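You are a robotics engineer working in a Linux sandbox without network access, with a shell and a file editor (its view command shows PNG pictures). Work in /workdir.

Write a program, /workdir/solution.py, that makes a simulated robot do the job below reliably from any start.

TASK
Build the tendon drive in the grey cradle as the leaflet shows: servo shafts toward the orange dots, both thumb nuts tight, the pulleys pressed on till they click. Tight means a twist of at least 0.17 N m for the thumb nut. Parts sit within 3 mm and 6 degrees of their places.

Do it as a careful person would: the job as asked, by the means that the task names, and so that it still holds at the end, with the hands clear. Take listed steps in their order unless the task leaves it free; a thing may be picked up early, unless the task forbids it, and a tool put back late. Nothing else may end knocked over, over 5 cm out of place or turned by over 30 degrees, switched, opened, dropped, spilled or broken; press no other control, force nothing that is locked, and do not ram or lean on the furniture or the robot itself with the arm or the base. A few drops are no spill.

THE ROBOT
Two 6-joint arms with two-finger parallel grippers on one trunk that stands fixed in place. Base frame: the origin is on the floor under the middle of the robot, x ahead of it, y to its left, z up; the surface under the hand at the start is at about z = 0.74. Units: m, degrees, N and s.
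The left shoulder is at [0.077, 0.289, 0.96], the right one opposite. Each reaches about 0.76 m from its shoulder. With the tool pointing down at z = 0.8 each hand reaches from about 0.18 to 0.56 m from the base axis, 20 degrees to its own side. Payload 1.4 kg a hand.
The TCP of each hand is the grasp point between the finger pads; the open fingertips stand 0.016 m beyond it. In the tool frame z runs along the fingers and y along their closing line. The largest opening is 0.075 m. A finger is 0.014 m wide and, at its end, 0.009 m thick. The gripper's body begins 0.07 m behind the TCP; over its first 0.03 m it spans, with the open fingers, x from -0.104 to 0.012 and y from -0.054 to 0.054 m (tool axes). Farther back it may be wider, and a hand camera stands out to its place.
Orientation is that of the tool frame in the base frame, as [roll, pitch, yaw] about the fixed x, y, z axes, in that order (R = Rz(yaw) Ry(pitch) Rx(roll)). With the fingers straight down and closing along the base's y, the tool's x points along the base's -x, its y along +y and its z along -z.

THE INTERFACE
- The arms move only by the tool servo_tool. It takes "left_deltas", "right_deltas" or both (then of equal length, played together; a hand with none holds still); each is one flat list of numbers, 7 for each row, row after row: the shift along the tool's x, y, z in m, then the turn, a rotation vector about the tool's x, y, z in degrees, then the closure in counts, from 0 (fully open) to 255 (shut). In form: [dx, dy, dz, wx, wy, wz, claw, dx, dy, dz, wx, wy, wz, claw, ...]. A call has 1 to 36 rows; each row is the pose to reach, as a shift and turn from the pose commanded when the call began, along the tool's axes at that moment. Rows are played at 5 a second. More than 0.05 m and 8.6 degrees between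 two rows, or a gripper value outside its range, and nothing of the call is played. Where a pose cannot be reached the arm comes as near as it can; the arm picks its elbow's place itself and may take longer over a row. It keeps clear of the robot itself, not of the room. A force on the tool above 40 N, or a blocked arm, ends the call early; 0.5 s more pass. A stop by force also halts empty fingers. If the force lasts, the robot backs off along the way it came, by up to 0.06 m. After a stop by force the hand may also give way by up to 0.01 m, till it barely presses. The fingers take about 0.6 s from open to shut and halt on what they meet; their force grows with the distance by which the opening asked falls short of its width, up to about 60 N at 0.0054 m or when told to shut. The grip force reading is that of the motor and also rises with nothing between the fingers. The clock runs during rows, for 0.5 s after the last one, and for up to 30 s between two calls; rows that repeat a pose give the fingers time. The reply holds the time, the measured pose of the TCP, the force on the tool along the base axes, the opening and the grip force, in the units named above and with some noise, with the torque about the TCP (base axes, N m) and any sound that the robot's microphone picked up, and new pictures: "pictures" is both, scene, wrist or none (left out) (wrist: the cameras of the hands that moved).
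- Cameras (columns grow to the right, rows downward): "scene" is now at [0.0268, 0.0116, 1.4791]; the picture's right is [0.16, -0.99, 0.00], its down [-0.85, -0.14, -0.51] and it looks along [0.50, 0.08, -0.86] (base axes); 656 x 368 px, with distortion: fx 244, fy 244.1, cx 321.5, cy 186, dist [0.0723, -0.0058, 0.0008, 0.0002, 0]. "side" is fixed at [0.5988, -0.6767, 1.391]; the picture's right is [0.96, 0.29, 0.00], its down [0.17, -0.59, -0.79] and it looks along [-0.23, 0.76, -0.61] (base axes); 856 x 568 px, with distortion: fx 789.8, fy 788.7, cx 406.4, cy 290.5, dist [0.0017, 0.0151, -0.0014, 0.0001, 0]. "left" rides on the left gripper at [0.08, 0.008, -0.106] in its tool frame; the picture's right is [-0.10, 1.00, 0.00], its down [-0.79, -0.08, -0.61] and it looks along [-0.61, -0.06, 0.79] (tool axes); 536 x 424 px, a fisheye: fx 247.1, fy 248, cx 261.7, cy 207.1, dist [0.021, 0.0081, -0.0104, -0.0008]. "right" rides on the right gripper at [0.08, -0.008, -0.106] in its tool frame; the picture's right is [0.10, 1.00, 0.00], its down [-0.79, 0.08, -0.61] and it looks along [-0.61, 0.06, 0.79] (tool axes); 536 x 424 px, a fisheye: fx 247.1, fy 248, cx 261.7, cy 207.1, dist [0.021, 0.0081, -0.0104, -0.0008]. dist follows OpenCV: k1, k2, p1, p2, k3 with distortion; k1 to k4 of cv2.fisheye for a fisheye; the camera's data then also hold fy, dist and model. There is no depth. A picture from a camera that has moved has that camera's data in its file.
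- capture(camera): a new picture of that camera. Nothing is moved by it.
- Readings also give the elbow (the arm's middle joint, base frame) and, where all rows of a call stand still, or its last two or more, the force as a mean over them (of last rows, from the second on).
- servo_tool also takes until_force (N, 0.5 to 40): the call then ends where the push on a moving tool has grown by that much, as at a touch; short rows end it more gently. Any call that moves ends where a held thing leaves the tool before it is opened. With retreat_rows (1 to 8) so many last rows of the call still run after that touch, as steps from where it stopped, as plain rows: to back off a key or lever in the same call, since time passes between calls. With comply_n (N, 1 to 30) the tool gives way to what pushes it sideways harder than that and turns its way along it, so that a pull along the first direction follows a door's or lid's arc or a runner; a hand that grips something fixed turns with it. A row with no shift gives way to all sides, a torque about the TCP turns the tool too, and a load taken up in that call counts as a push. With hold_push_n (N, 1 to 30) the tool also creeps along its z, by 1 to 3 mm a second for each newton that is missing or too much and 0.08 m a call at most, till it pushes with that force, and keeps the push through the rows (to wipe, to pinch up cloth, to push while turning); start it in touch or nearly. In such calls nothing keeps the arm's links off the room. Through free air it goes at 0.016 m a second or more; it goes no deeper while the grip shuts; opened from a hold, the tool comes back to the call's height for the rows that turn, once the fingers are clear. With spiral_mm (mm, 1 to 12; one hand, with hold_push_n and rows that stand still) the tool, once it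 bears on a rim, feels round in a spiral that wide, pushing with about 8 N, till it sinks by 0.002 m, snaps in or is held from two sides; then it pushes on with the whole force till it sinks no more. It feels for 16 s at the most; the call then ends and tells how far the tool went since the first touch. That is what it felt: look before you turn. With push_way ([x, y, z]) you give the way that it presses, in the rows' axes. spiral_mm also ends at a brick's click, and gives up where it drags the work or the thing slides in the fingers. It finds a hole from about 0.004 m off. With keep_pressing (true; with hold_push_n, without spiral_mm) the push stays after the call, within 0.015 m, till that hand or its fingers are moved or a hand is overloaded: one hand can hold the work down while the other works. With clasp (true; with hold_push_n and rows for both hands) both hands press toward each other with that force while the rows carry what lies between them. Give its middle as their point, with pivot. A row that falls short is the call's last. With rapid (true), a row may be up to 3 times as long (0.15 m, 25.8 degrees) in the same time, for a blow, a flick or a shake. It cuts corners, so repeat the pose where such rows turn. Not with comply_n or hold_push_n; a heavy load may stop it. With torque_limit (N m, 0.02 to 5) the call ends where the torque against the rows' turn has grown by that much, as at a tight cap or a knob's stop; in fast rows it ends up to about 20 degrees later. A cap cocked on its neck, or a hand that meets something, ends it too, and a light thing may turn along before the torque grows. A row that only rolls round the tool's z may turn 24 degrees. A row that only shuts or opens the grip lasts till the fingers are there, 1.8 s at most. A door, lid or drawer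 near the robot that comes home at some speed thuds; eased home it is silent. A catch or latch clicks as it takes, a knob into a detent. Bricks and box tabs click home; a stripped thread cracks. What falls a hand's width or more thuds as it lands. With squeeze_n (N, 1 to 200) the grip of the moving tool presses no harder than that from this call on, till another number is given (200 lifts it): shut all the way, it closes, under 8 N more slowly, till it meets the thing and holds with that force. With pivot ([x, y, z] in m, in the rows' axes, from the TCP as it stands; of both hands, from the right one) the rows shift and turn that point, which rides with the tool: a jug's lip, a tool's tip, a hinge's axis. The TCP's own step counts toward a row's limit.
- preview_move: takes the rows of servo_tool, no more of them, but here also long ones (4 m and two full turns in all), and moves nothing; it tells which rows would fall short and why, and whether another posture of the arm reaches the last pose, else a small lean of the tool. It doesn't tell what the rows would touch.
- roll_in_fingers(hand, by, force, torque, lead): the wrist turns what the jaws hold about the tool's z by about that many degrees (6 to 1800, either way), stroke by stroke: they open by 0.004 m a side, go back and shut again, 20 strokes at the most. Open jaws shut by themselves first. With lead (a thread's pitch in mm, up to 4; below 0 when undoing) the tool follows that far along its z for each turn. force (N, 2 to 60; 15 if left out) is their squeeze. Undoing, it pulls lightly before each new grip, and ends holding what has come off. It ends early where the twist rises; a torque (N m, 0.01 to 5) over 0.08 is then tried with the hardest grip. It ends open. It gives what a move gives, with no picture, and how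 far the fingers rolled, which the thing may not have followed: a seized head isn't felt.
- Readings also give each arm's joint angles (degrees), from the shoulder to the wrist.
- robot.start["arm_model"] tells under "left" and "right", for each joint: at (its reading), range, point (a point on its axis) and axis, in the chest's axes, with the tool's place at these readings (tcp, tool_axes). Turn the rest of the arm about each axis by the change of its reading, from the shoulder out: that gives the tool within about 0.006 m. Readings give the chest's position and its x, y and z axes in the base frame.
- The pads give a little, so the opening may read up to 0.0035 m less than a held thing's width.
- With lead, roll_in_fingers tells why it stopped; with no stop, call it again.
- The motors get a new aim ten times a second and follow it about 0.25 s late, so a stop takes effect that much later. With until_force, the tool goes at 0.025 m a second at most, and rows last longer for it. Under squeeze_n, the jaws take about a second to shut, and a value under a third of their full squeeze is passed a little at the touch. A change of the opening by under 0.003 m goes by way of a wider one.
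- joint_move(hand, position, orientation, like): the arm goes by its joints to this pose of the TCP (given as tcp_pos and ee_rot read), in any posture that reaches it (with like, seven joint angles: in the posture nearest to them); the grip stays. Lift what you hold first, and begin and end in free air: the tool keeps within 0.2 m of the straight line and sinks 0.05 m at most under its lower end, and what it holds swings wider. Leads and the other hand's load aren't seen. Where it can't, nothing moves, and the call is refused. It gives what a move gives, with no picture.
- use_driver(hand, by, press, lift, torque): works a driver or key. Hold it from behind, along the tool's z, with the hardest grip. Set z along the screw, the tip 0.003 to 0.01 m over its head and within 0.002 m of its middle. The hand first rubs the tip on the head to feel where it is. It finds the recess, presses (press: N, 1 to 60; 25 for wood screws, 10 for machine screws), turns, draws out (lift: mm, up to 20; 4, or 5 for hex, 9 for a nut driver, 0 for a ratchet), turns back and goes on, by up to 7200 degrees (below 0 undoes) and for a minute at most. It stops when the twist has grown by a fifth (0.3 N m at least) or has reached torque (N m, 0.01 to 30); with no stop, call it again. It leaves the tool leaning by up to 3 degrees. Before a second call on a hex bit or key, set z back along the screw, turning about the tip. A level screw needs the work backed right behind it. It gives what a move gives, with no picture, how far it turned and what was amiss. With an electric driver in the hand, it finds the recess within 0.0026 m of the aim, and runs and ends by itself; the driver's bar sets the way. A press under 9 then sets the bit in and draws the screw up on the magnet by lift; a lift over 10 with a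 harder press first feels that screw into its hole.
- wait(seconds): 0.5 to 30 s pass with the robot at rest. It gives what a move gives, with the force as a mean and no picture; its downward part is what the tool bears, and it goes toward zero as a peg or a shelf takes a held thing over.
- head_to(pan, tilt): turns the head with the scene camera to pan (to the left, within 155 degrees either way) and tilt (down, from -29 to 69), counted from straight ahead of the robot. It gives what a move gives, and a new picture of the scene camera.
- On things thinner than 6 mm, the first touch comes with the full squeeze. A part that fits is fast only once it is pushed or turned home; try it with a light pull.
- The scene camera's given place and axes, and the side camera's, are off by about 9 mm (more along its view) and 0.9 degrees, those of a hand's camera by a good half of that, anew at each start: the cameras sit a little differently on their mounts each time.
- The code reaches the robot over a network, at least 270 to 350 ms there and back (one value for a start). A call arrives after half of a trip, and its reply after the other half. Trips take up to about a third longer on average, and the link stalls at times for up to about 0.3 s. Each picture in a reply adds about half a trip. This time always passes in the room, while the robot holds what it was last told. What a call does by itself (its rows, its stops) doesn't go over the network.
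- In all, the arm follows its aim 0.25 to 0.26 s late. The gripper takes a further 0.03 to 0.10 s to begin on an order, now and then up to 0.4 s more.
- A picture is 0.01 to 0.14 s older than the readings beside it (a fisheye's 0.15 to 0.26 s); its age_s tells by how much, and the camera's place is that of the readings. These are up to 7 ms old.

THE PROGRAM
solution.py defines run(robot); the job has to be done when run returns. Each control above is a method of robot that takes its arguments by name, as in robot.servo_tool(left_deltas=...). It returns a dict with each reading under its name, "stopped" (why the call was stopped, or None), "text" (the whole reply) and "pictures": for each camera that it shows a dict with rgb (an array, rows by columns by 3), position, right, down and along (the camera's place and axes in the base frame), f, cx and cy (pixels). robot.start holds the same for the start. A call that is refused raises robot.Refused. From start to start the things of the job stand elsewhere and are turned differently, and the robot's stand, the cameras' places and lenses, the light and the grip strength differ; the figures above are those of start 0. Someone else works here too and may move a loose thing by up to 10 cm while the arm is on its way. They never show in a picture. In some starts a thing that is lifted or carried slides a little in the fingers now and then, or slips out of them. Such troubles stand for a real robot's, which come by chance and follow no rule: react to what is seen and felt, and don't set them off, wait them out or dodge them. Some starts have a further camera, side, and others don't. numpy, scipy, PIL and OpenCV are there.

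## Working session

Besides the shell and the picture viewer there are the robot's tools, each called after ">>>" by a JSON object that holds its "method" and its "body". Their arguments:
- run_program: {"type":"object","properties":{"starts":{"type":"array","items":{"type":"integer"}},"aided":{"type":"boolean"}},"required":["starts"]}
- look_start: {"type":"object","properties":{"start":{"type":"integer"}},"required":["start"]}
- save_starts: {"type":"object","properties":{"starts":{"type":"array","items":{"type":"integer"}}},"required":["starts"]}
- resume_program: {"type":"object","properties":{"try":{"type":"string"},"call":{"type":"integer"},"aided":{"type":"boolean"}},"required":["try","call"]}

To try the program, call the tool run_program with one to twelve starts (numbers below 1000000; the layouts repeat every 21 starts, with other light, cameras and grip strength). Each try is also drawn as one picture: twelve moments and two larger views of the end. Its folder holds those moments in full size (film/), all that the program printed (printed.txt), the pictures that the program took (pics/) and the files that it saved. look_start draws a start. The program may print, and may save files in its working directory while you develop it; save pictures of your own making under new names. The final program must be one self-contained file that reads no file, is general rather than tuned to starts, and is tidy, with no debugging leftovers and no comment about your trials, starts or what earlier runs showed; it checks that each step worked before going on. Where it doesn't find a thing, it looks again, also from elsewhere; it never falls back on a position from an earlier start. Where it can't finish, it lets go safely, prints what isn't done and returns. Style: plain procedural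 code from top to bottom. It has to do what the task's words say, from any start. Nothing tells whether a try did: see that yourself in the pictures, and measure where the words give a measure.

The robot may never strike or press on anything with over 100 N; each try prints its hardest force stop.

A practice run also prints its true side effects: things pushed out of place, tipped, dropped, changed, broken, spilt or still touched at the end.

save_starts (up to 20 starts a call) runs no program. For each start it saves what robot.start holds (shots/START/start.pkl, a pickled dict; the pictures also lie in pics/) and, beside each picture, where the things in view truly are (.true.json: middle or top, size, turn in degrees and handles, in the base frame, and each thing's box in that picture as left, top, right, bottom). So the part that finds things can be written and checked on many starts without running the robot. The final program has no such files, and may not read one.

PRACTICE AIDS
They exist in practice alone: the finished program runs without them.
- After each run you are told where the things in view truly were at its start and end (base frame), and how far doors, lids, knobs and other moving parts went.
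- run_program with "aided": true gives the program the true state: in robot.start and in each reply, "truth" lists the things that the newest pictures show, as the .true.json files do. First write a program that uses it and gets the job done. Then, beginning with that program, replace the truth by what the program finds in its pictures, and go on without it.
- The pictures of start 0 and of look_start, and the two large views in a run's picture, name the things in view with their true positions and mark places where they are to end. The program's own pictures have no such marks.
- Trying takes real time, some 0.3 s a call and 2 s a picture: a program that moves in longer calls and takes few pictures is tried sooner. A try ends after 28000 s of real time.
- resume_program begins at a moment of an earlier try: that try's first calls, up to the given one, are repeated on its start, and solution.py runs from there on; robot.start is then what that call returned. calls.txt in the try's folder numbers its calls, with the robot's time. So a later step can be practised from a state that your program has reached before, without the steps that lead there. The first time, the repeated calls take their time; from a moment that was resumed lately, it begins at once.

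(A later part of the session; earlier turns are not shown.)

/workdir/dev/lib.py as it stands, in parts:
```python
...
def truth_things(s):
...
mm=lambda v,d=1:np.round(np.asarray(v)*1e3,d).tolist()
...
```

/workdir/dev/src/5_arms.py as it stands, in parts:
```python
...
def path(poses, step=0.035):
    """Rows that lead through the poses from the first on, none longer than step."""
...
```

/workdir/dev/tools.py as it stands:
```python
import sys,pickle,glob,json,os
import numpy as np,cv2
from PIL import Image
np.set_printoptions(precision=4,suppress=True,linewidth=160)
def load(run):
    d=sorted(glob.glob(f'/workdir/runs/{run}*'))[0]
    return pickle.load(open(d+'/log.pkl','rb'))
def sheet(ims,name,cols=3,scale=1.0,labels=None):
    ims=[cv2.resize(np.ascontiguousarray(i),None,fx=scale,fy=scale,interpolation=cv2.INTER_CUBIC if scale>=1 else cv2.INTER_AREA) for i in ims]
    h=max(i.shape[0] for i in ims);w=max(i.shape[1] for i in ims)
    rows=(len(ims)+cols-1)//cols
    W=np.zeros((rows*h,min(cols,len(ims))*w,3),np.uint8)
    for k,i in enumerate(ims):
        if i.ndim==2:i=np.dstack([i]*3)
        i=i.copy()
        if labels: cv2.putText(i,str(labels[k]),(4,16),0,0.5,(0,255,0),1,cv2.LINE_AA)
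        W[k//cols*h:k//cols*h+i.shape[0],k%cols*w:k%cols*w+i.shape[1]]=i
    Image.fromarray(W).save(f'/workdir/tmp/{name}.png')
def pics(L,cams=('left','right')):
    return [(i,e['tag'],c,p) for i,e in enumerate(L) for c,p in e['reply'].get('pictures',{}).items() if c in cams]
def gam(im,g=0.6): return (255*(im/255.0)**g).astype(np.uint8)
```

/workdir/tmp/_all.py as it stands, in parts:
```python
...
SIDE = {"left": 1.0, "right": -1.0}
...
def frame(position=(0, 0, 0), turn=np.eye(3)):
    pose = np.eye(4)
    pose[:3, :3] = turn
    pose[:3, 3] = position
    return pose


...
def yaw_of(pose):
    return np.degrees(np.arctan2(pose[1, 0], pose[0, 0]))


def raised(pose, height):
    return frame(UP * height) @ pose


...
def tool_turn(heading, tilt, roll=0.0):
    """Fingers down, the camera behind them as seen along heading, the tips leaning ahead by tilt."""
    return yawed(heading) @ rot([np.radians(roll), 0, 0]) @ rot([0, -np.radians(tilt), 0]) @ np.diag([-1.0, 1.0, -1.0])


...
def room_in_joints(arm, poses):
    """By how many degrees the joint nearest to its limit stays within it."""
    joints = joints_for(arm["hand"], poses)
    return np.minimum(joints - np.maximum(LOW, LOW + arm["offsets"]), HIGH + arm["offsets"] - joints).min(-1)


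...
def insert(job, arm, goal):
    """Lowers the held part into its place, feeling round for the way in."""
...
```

```bash
cd /workdir; cat dev/devtail.py; cat dev/x2.py dev/x4.py; cat dev/lib.py; cat dev/n.sh dev/build.py dev/embed.py dev/sv.py; cat tmp/t21.py tmp/t24.py; ls; ls dev tmp | head -100
```

```text
# ================================================================ development only
import pickle, time, traceback
DEV = {"calls": 0, "shown": 0, "time": 0.0, "log": [], "notes": open("notes.txt", "w")}
np.set_printoptions(suppress=True, linewidth=200, legacy="1.25")


def mm(value, digits=1):
    return np.round(np.asarray(value) * 1e3, digits)


def note(*words):
    print("%d %.0fs" % (DEV["calls"], DEV["time"]), *words, file=DEV["notes"], flush=True)


def sound(arm):
    return [line for line in arm["reply"]["text"].split("\n") if not any(line.startswith(key) for key in ("time_s", "left_", "right_", "chest", "head"))]


CP = {0:(.436,0),1:(.486,.05),2:(.436,0),3:(.486,0),4:(.486,.05),5:(.436,0),6:(.385,.15),7:(.436,0),8:(.536,0),9:(.486,.05),10:(.436,.15),11:(.486,.15),12:(.486,0),13:(.385,.05),14:(.486,0),15:(.436,.05),16:(.486,0),17:(.436,.10),18:(.385,.10),19:(.385,.05),20:(.436,.10)}
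TRUE_NAMES = {"servo": ("servo", 0.025), "plate": ("clamp plate", 0.0025), "nut": ("thumb nut", 0.0065), "pulley": ("tendon pulley", 0.007)}


def truth_miss(arm, thing):
    truth, job = arm["reply"].get("truth"), DEV.get("job")
    if not truth or not job:
        return ""
    cradle = job["built"][0]["pose"]
    if "CP" not in DEV:
        DEV["CP"] = min(CP.values(), key=lambda p: np.linalg.norm(cradle[:2, 3] - p))
    name, height = TRUE_NAMES[thing["kind"]]
    mine = carry(frame([*DEV["CP"], 0.74]) @ inv(cradle) @ thing["pose"], [0, 0, height])
    near = [t for t in truth if t["name"] == name]
    if not near:
        return "no truth"
    t = min(near, key=lambda t: np.linalg.norm(mine - t["centre"]))
    return "ERR %s true %s tilt %s" % (mm(mine - t["centre"]), mm(np.subtract(t["centre"], [*DEV["CP"], 0.74 + height]), 1), t["tilt"])


def tell(move):
    g = move["grasp"]
    note("MOVE", move["thing"]["kind"], mm(move["thing"]["pose"][:2, 3], 0), round(yaw_of(move["thing"]["pose"])), move["arm"]["hand"], "tilt", round(np.degrees(np.arcsin(-g[2, 0]))),
         "width", mm(move["width"]), "->", move["place"], mm(move["goal"][:2, 3], 0), round(yaw_of(move["goal"])), "cost", round(move["cost"], 1))


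def show(tag, view, things, others=()):
    scale = 2
    image = cv2.resize((255 * (np.clip(view["rgb"] * 0.85, 0, 255) / 255) ** 0.7).astype(np.uint8), None, fx=scale, fy=scale, interpolation=cv2.INTER_CUBIC)
    for thing in things:
        own, _, _, weight = edges_of(view, thing, list(things) + list(others), 3.0)
        for (u, v), w in zip((project(view, carry(thing["pose"], own)) + 0.5) * scale - 0.5, weight):
            cv2.circle(image, (int(u * 16), int(v * 16)), 10, (0, 255, 0) if w > 0.9 else (0, 160, 255), -1, cv2.LINE_AA, 4)
    name = "v%03d_%s" % (DEV["calls"], tag)
    cv2.imwrite(name + ".jpg", image[..., ::-1], [cv2.IMWRITE_JPEG_QUALITY, 88])
    slim = {key: value for key, value in view.items() if key in ("pose", "lens", "gap")}
    DEV["log"].append({"show": name, "view": slim, "picture": DEV["picture"], "things": pickle.loads(pickle.dumps(list(things))), "others": pickle.loads(pickle.dumps(list(others))),
                       "arms": {arm["hand"]: pickle.loads(pickle.dumps({key: arm[key] for key in ("mount", "offsets", "trim", "load")})) for arm in DEV.get("arms", ())}})


def checkpoint(job, move, tag):
    note("CHECKPOINT", tag)
    DEV["job"] = job
    robot = job["robot"]
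    for holder in (job, *job["arms"]):
        holder["robot"] = None
    for arm in job["arms"]:
        arm["reply"] = dict(arm["reply"], pictures={})
    pickle.dump((job, move), open("state%03d.pkl" % DEV["calls"], "wb"))
    for holder in (job, *job["arms"]):
        holder["robot"] = robot


def restore(robot, name):
    job, move = pickle.loads(name) if isinstance(name, bytes) else pickle.load(open(name, "rb"))
    for holder in (job, *job["arms"]):
        holder["robot"] = robot
    DEV["arms"], DEV["job"] = job["arms"], job
    return job, move


class Logged:
    def __init__(self, robot):
        self.robot, self.start, self.Refused = robot, robot.start, robot.Refused

    def __getattr__(self, name):
        def call(**words):
            reply = getattr(self.robot, name)(**words)
            DEV["calls"] += 1
            DEV["time"] = reply.get("time_s", DEV["time"])
            for camera, picture in reply.get("pictures", {}).items():
                DEV["picture"] = dict(picture, rgb=cv2.imencode(".png", picture["rgb"])[1])
            DEV["log"].append({"call": DEV["calls"], "name": name, "words": words, "reply": dict(reply, pictures={})})
            return reply
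        return call


real_run, real_new_arm = run, new_arm


def new_arm(robot, hand):
    arm = real_new_arm(robot, hand)
    DEV.setdefault("arms", []).append(arm)
    return arm


def run(robot):
    began = time.time()
    try:
        real_run(Logged(robot))
    except Exception:
        note(traceback.format_exc())
        print(traceback.format_exc()[-600:])
    finally:
        pickle.dump(DEV["log"], open("log.pkl", "wb"))
        print("calls", DEV["calls"], "sim", DEV["time"], "real", round(time.time() - began), "cpu", round(time.process_time()))
def twist(arm, begin, axis, degrees, step=8.0, sink=0.0, **options):
    count = int(np.ceil(abs(degrees) / step))
    poses = [raised(spun(begin, axis, degrees * (k + 1) / count), -sink * (k + 1) / count) for k in range(count)]
    n = int(170 / step)
    for first in range(0, count, n):
        play(arm, poses[first:first + n], **options)


def nut_truth(arm):
    return [(t["centre"], t["yaw"], t["foot_top_z"]) for t in arm["reply"].get("truth", []) if t["name"] == "thumb nut" and t["centre"][2] > 0.76]


def run(robot):
    job, move = restore(robot, STATE)
    arm, goal = move["arm"], move["goal"]
    axis = goal[:3, 3]
    begin = holding_at(arm, raised(goal, 0.004))
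    go(arm, tool_of(arm))
    open_to(arm, 0.034)
    twist(arm, spun(begin, axis, -67), axis, 67, 24, rapid=True, squeeze_n=200)
    settle(arm, begin)
    open_to(arm, 0)
    note(gap_of(arm), arm["reply"]["left_grip_force"])
    checkpoint(job, move, "turned")
    for k in range(24):
        twist(arm, aim_of(arm), axis, -2 if k < 10 else -5)
        report(arm, goal, "more")
        if k % 2 == 1:
            look(arm)
            note(nut_truth(arm), arm["reply"]["left_torque"])
def run(robot):
    job, move = restore(robot, STATE)
    arm, goal = move["arm"], move["goal"]
    play(arm, [aim_of(arm)] * 4, squeeze_n=35)
    for trial, (size, angle) in enumerate([(0, 0), (2, 0), (2, 90), (2, 180), (2, 270), (3.5, 45), (3.5, 135), (3.5, 225), (3.5, 315), (0, 0)]):
        target = frame(size / 1e3 * np.array([np.cos(np.radians(angle)), np.sin(np.radians(angle)), 0])) @ goal
        settle(arm, holding_at(arm, raised(target, 0.011)))
        measure_load(job, arm, look_at_work(job, arm))
        steer(arm, holding_at(arm, raised(target, 0.003)), 0.002)
        middle = bearing(arm, holding_at(arm, raised(target, 0.006)), 3.5)
        go(arm, middle, 0.003)
        report(arm, goal, "LANDED %s %s" % (size, angle))
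        for turn in range(10):
            if miss_of(arm, goal)[2] < 0.0035:
                break
            play(arm, [frame((0.004 + (turn + k / 12) * 0.0012) * np.array([np.cos(k * np.pi / 6), np.sin(k * np.pi / 6), 0])) @ middle for k in range(12)])
            report(arm, goal, "turn %d" % turn)
        if miss_of(arm, goal)[2] < 0.0035:
            home = holding_at(arm, goal)
            go(arm, bearing(arm, home, 12), 0.004)
            report(arm, goal, "pressed")
            for force in (0, -4, -7, -10, -14, -18, -24) if trial < 2 else (-4, -14, -20):
                go(arm, bearing(arm, home, force), 0.006)
                if trial < 2:
                    report(arm, goal, "pulled %d" % force)
                if miss_of(arm, goal)[2] > 0.005:
                    break
        go(arm, holding_at(arm, raised(goal, 0.02)))
from tools import *
import time
def source(upto=9):
    out=''
    for f in sorted(glob.glob('/workdir/dev/src/*.py')):
        if int(os.path.basename(f)[0])<=upto: out+=open(f).read()
    return out.replace('#SHAPES#',open('/workdir/dev/shapes_param.py').read()+'SHAPES={k:make_shapes(k,p) for k,p in PAR.items()}\n')
open('/workdir/tmp/_all.py','w').write(source())
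exec(compile(source(),'/workdir/tmp/_all.py','exec'))
CP={0:(.436,0),1:(.486,.05),2:(.436,0),3:(.486,0),4:(.486,.05),5:(.436,0),6:(.385,.15),7:(.436,0),8:(.536,0),9:(.486,.05),10:(.436,.15),11:(.486,.15),12:(.486,0),13:(.385,.05),14:(.486,0),15:(.436,.05),16:(.486,0),17:(.436,.10),18:(.385,.10),19:(.385,.05),20:(.436,.10)}
NAMES={'servo':'servo','clamp plate':'plate','tendon pulley':'pulley','thumb nut':'nut','plate rest':'rest'}
def truth_things(s):
    seen={}
    for f in glob.glob(f'/workdir/shots/{s%21}/pics/*.true.json'):
        for t in json.load(open(f))['things']: seen[(t['name'],tuple(t['centre']))]=t
    out=[thing_at('cradle',frame([*CP[s%21],0.74]))]
    for k in sorted(seen):
        t=seen[k]
        if t['name'] in NAMES:
            b=thing_at(NAMES[t['name']],frame([*t['centre'][:2],0.754 if t['name']=='clamp plate' else 0.74],yawed(t['yaw']+90)));b['true']=b['pose'].copy();out.append(b)
    return out
def overlay(view,things,others=(),scale=3,crop=None,g=0.7,pixels=2.5,at=None):
    im=cv2.resize(gam(np.clip(view['rgb'].astype(np.float32)*0.85,0,255),g),None,fx=scale,fy=scale,interpolation=cv2.INTER_CUBIC);allp=[]
    for b in things:
        own,n,mix,w=edges_of(view,b,list(things)+list(others),pixels)
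        uv=project(view,carry(b['pose'],own));allp.append(uv)
        for (u,v),ww in zip((uv+0.5)*scale-0.5,w): cv2.circle(im,(int(u*16),int(v*16)),12,(0,255,0) if ww>0.9 else (0,160,255),-1,cv2.LINE_AA,4)
    if crop is not None:
        allp=np.vstack(allp);c=((allp.min(0)+allp.max(0))/2*scale).astype(int) if len(allp) else np.array([0,0])
        if at is not None: c=(project(view,np.asarray(at))*scale).astype(int)
        x=int(np.clip(c[0]-crop[0]//2,0,max(0,im.shape[1]-crop[0])));y=int(np.clip(c[1]-crop[1]//2,0,max(0,im.shape[0]-crop[1])))
        im=im[y:y+crop[1],x:x+crop[0]]
    return im
note=lambda *a:print(*a)
show=lambda *a:None
mm=lambda v,d=1:np.round(np.asarray(v)*1e3,d).tolist()
import pickle
def shown(run):
    L=pickle.load(open(glob.glob(f'/workdir/runs/{run}/log.pkl')[0],'rb'));out={}
    for e in L:
        if 'show' in e: out[e['show'][1:]]=e
    return out
def view_from(e):
    p=dict(e['picture'],rgb=cv2.imdecode(e['picture']['rgb'],1));v=dict(view_of(p),**e['view'])
    if 'gap' in v:
        hand=min(e['arms'],key=lambda h:abs(e['arms'][h]['mount'][1,3]-0.008*(1 if p.get('hand','left')=='left' else -1))) if False else None
    return v
def calls(run):
    return {e['call']:e for e in pickle.load(open(glob.glob(f'/workdir/runs/{run}/log.pkl')[0],'rb')) if 'call' in e}
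def hand_view(run,name):
    e=shown(run)[name];c=calls(run)[int(name[:3])];hand='left' if 'left_deltas' in c['words'] else 'right'
    v=view_from(e);hide_fingers(v,e['arms'][hand]['mount'],v['gap']);v['tool']=v['pose']@inv(e['arms'][hand]['mount']);return v,e,c
def true_in(e,c,start,cradle):
    """truth things of a reply in my frame"""
    T=cradle@inv(frame([*CP[start%21],0.74]));out=[]
    for t in c['reply'].get('truth',[]):
        if t['name'] in NAMES and t['name']!='plate rest':
            k=NAMES[t['name']];h={'nut':0.0064,'pulley':0.007,'servo':0.025,'plate':0.0025}[k]
            z=t['centre'][2]-h
            if abs(z-0.74)<0.0012: z=0.74
            out.append(dict(thing_at(k,T@frame([*t['centre'][:2],z],yawed(t['yaw']+90))),tilt=t['tilt']))
    return out
#!/bin/bash
# n.sh run [from] [to]
cut -c1-${W:-220} /workdir/runs/$1/notes.txt | sed 's/\[\"\(left\|right\) joints allow a turn about the tool.s z of//; s/np.float64//g' | awk -v a=${2:-0} -v b=${3:-99999} '($1+0>=a && $1+0<=b) || $1 !~ /^[0-9]+$/'
import sys,glob,re
src=''.join(open(f).read() for f in sorted(glob.glob('/workdir/dev/src/*.py')))
if len(sys.argv)>1 and sys.argv[1]=='final':
    src=''.join(l for l in src.splitlines(True) if not l.rstrip().endswith('# dev'))
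    src=re.sub(r'\n{4,}','\n\n\n',src)
else:
    for extra in sys.argv[1:]: src+='\n\n'+open(extra).read()
    src+=open('/workdir/dev/devtail.py').read()
open('/workdir/solution.py','w').write(src)
compile(src,'solution.py','exec')
import sys,zlib,base64
b=open(sys.argv[1],'rb').read()
open('/workdir/tmp/state.py','w').write('import zlib,base64\nSTATE=zlib.decompress(base64.b64decode(%r))\n'%base64.b64encode(zlib.compress(b,9)))
import sys;sys.path.insert(0,'/workdir/dev')
from tools import *
os.system("rm -f /workdir/tmp/a.png")
# sv.py run crop(x,y,w,h or -) scale cols names...
run,crop,scale,cols=sys.argv[1:5];ims=[];lab=[]
for n in sys.argv[5:]:
    r=run
    if ':' in n: r,n=n.split(':')
    f=sorted(glob.glob(f'/workdir/runs/{r}/v{n}*.jpg')+glob.glob(f'/workdir/runs/{r}/{n}*.png'))[0];im=np.array(Image.open(f).convert('RGB'))
    if crop!='-': x,y,w,h=map(int,crop.split(','));im=im[y:y+h,x:x+w]
    ims.append(im);lab.append(os.path.basename(f))
sheet(ims,'a',int(cols),float(scale),lab)
import sys;sys.path.insert(0,'/workdir/dev')
from lib import *
for s in (map(int,sys.argv[1:]) if len(sys.argv)>1 else range(21)):
    T=truth_things(s);cx,cy=CP[s]
    ground=np.zeros(GRID.shape[:2],np.float32);ground[GRID[...,1]>cy+0.42]=0.4;ground[GRID[...,0]<cx-0.155]=0.0001
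    ground=np.maximum(ground,np.clip((GRID[...,0]-cx-0.275)*3.5,0,0.4)*(GRID[...,1]>cy-0.10)).astype(np.float32);ground[(GRID[...,1]<cy-0.42)]=0.05
    job=dict(arms=[dict(hand=h,offsets=np.zeros(6)) for h in SIDE],built=T[:1],loose=T[1:],ground=ground)
    out=[];t0=time.time()
    for kind in PLACES:
        places=dict(enumerate(PLACES[kind]));out.append('| '+kind[:2])
        while places and any(t['kind']==kind for t in job['loose']):
            m=plan_move(job,kind,places,[t for t in job['loose'] if t['kind']==kind])
            if np.isinf(m['cost']): out.append('FAIL');job['loose']=[t for t in job['loose'] if t['kind']!=kind];break
            g=m['grasp'];tilt=np.degrees(np.arcsin(-g[2,0]));roll=np.degrees(np.arcsin(g[2,1]))
            out.append('%s%s%.0f%s(%.0f)'%(m['arm']['hand'][0].upper(),'*' if m['place'] is None else '',tilt,'/%.0f'%((g[1,3]+0.008*g[1,2])*1e3) if kind=='plate' else 'e' if m['width']>0.05 else '',m['cost']))
            job['loose']=[t for t in job['loose'] if t is not m['thing']]
            if m['place'] is None: job['loose'].append(thing_at(kind,m['goal']))
            else: job['built'].append(thing_at(kind,m['goal']));del places[m['place']]
    print(s,' '.join(out),'%.0fs'%(time.time()-t0),flush=True)
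import sys;sys.path.insert(0,'/workdir/dev')
from lib import *
note=lambda *a:print(*a);show=lambda *a:None;mm=lambda v,d=1:np.round(np.asarray(v)*1e3,d).tolist()
ims=[]
for s in (0,6,10,13,17,19):
    p=pics(load(f'005_start{s}'),('scene',))[1][3]
    class R:
        def head_to(self,**k): return {'pictures':{'scene':p}}
    job=dict(robot=R(),arms=[],built=truth_things(s)[:1],loose=[]);t=time.time()
    survey(job);print(time.time()-t)
    ims.append((np.clip(reliefs_of(job['ground'],job['built']+job['loose'])[0]*2500,0,200)+50*(cv2.resize(job['ground'],None,fx=4,fy=4,interpolation=0)>0)).astype(np.uint8)[::-1,::-1])
sheet(ims,'a',cols=3,scale=0.4)
dev
pics
runs
shots
solution.py
start0
tmp
dev:
base.py
build.py
bundle.py
bundle2.py
devtail.py
e1.py
e2.py
e3.py
embed.py
exp_lib.py
lib.py
models.py
n.sh
rl.py
shapes_param.py
src
sv.py
tools.py
vis.py
vtools.py
x1.py
x2.py
x3.py
x4.py
x5.py

tmp:
_all.py
a.png
b.png
cols.npy
cradles.pkl
crop.png
fing.pkl
fr.pkl
kin0.py
leaf.png
o1.txt
o2.txt
ortho.png
poses.pkl
round.pkl
scene0.png
scene18.png
scene9.png
side0.png
side12.png
side18.png
side6.png
state.py
t1.py
t10.py
t11.py
t12.py
t13.py
t14.py
t15.py
t16.py
t17.py
t18.py
t19.py
t2.py
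t20.py
t21.py
t22.py
t23.py
t24.py
t3.py
t4.py
t5.py
t6.py
t7.py
t8.py
t9.py
u1.py
u10.py
u11.py
u12.py
u13.py
u2.py
u3.py
u4.py
u5.py
u6.py
u7.py
u8.py
u9.py
```

View /workdir/start0/pics/000_scene.png

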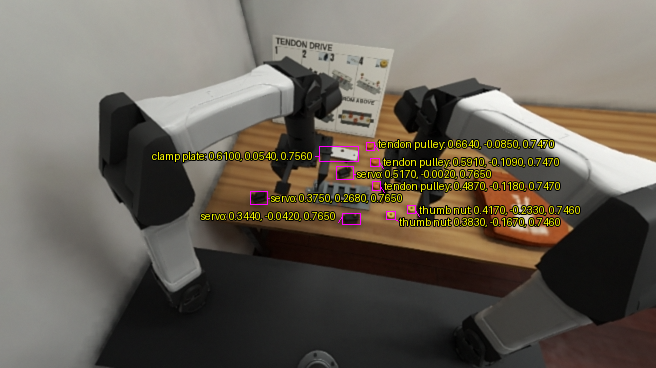

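View /workdir/start0/pics/000_side.png

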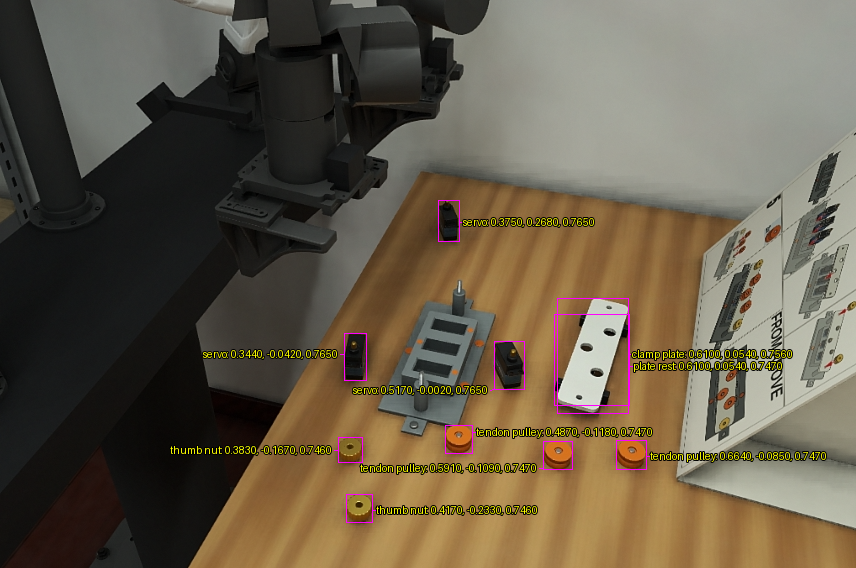

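```bash
cd /workdir; cat > tmp/v1.py <<'E'
import sys;sys.path.insert(0,'/workdir/dev')
from lib import *
def g(heading,tilt,roll,along):
    turn=tool_turn(heading,tilt,roll)
    return frame([*(np.array([0,along/1e3])-0.008*turn[:2,2]),0.0001-0.0234*np.tan(np.radians(abs(roll)))-0.016*turn[2,2]+0.007*abs(turn[2,0])],turn)
for s in range(21):
    T=truth_things(s);p=[t for t in T if t['kind']=='plate'][0]['pose'];out=[]
    for tmax,amax,smax in ((40,40,0),(50,40,0),(40,80,0),(50,80,0),(40,40,12),(50,80,12)):
        best=None
        for roll in (0,4,8,12,16,20,25,30):
            G=np.array([g(h+k,t,r,a) for h in (-90,90) for k in {-smax,0,smax} for t in range(-20,tmax+1,10) for r in (roll,-roll) for a in range(-amax,amax+1,20)])
            room=max(np.minimum(room_in_joints(dict(hand=h,offsets=np.zeros(6)),p@G),room_in_joints(dict(hand=h,offsets=np.zeros(6)),raised(p@G,0.055))).max() for h in SIDE)
            if room>2: best=roll;break
        out.append(best)
    print(s,mm(p[:2,3],0),round(yaw_of(p)),out)
E
python3 tmp/v1.py
```

```text
0 [610.0, 54.0] -5 [12, 4, 8, 0, 4, 0]
1 [634.0, 69.0] 13 [4, 0, 0, 0, 0, 0]
2 [581.0, 0.0] 0 [4, 0, 0, 0, 0, 0]
3 [584.0, -53.0] -13 [0, 0, 0, 0, 0, 0]
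4 [671.0, 80.0] -24 [25, 12, 12, 0, 25, 0]
5 [576.0, -49.0] 33 [0, 0, 0, 0, 0, 0]
6 [563.0, 197.0] 31 [0, 0, 0, 0, 0, 0]
7 [542.0, 94.0] 18 [0, 0, 0, 0, 0, 0]
8 [667.0, -85.0] 5 [25, 25, 25, 20, 20, 12]
9 [619.0, 150.0] -3 [12, 12, 12, 8, 4, 0]
10 [548.0, 145.0] -15 [0, 0, 0, 0, 0, 0]
11 [625.0, 127.0] 7 [4, 4, 4, 4, 0, 0]
12 [666.0, 19.0] 23 [8, 0, 4, 0, 4, 0]
13 [501.0, 52.0] 2 [0, 0, 0, 0, 0, 0]
14 [615.0, -6.0] 6 [8, 4, 4, 0, 0, 0]
15 [575.0, 0.0] 1 [0, 0, 0, 0, 0, 0]
16 [620.0, -91.0] 0 [8, 8, 8, 8, 4, 0]
17 [620.0, 46.0] -24 [0, 0, 0, 0, 0, 0]
18 [510.0, 67.0] 2 [0, 0, 0, 0, 0, 0]
19 [502.0, -72.0] 2 [0, 0, 0, 0, 0, 0]
20 [590.0, 105.0] 13 [0, 0, 0, 0, 0, 0]
```

```bash
cd /workdir; cat > tmp/v2.py <<'E'
import sys;sys.path.insert(0,'/workdir/dev')
from lib import *
seen=set()
for f in sorted(glob.glob('/workdir/runs/*/log.pkl')):
    try: L=pickle.load(open(f,'rb'))
    except Exception as e: continue
    for e in L:
        if 'call' in e:
            r=e['reply']
            import re
            lines=[re.sub(r'-?\d+\.?\d*','N',l) for l in r['text'].split('\n') if not l.startswith(('time_s','left_','right_','chest','head'))]
            for l in lines+[re.sub(r'-?\d+\.?\d*','N','STOP '+str(r['stopped']))]:
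                if l[:150] not in seen: seen.add(l[:150]);print(f.split('/')[3],e['call'],l[:230])
E
python3 tmp/v2.py | head -50; cat dev/x3.py
```

```text
007_start0 1 left joints allow a turn about the tool's z of: [N, N]
007_start0 1 STOP None
007_start0 3 right joints allow a turn about the tool's z of: [N, N]
007_start13 58 left hand out of reach, approached as far as the arm can: row N (row N: the arm would meet the robot's body; short by N m and N degrees)
011_start10 29 stopped in row N (left hand): the torque grew by the amount asked; the commanded pose is now the measured one
011_start10 29 STOP stopped in row N (left hand): the torque grew by the amount asked; the commanded pose is now the measured one
013_start10 4 left hand out of reach, approached as far as the arm can: row N (row N: joint N at its end (N is at the shoulder); short by N m and N degrees)
014_start10 8 left hand would fall short: row N, N (row N: the arm would meet the robot's body; short by N m and N degrees; no clear posture reaches the last pose from here; it does with the tool turned by [N, N, N] degrees about the base axes)
014_start10 9 left hand would fall short: row N (row N: the arm would meet the robot's body; short by N m and N degrees; no clear posture reaches the last pose from here; it does with the tool turned by [N, N, N] degrees about the base axes)
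014_start10 10 every row is in reach
014_start10 23 left hand would fall short: row N, N, N, N, N, N (row N: the arm would meet the robot's body; short by N m and N degrees; no clear posture reaches the last pose from here; it does with the tool turned by [N, N, N] degrees about th
014_start10 26 left hand would fall short: row N, N, N, N, N, N, N (row N: the arm would meet the robot's body; short by N m and N degrees; no clear posture reaches the last pose from here; it does with the tool turned by [N, N, N] degrees about
014_start10 29 left hand would fall short: row N, N, N, N, N, N, N, N (row N: the arm would meet the robot's body; short by N m and N degrees; no clear posture reaches the last pose from here)
014_start10 35 left hand would fall short: row N, N, N, N, N, N, N, N, N, N (row N: the arm would meet the robot's body; short by N m and N degrees; no clear posture reaches the last pose from here; it does with the tool turned by [N, N, N] degr
014_start10 38 left hand would fall short: row N, N, N, N, N, N, N, N, N, N, N, N (row N: the arm would meet the robot's body; short by N m and N degrees; no clear posture reaches the last pose from here; it does with the tool turned by [N, N, N
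014_start10 42 left hand would fall short: row N, N, N, N, N, N, N, N, N, N, N, N, N (row N: the arm would meet the robot's body; short by N m and N degrees; no clear posture reaches the last pose from here; it does with the tool turned by [N, N
014_start10 47 left hand would fall short: row N, N, N, N, N, N, N, N, N (row N: the arm would meet the robot's body; short by N m and N degrees; no clear posture reaches the last pose from here; it does with the tool turned by [N, N, N] degrees
015_start10 2 the left tool went since the first touch: [N, N, N]
015_start10 3 taken
017_start10 12 heard: snap
018_start10 9 heard: pop
def run(robot):
    job, move = restore(robot, STATE)
    arm = move["arm"]
    let_go(arm, 0.034)
    job["built"].append(dict(thing_at("nut", move["goal"]), place=move["place"]))
    kind = "pulley"
    survey(job)
    probes = []
    for heading in (-90, -45, 0, 30):
        for tilt in (0, 15, 30, 45):
            for z in (0.757, 0.80, 0.85):
                for y in (0.0,):
                    poses = [frame([x, y, z], tool_turn(heading, tilt)) for x in np.arange(0.40, 0.19, -0.01)]
                    poses = [pose for pose in poses if room_in_joints(dict(arm, offsets=np.zeros(6)), pose) > 1]
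                    if poses:
                        steps = [inv(arm["command"]) @ pose for pose in poses]
                        rows = [float(value) for step in steps for value in (*step[:3, 3], *np.degrees(rotvec(step)), 100)]
                        try:
                            probes.append((heading, tilt, z, poses, robot.preview_move(left_deltas=rows)["text"]))
                        except robot.Refused as why:
                            note(why)
    pickle.dump(probes, open("probes.pkl", "wb"))
    move = plan_move(job, kind, missing(job, kind), [thing for thing in job["loose"] if thing["kind"] == kind])
    for _ in range(2):
        tell(move)  # dev
        arm = move["arm"]
        view, thing = inspect(job, move)
        move = plan_move(job, kind, missing(job, kind), [thing])
        if move["arm"] is arm:
            break
    tell(move)
    play(arm, [aim_of(arm)], squeeze_n=25)
    fetch(job, move, view)
    arm, goal, entry = move["arm"], move["goal"], 0.0065
    travel(arm, raised(holding_at(arm, goal), entry + 0.025))
    measure_load(job, arm, look_at_work(job, arm))
    line_up(job, arm, raised(goal, entry + 0.005))
    checkpoint(job, move, "lined")
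    for depth in range(5):
        go(arm, raised(aim_of(arm), -0.004), 0.004)
        report(arm, goal, "down")
    view = look_at_work(job, arm)
    measure_load(job, arm, view)
    report(arm, goal, "seen")
    show("seated", view, [load_of(arm), *job["built"]], job["loose"])
    checkpoint(job, move, "on")
    play(arm, [aim_of(arm)] * 5, squeeze_n=200)
    for k in range(9):
        go(arm, raised(aim_of(arm), -0.007), 0.004)
        report(arm, goal, "push")
        if k % 3 == 2:
            view = look_at_work(job, arm)
            measure_load(job, arm, view)
            show("pushed", view, [load_of(arm), *job["built"]], job["loose"])
    checkpoint(job, move, "pushed")
```

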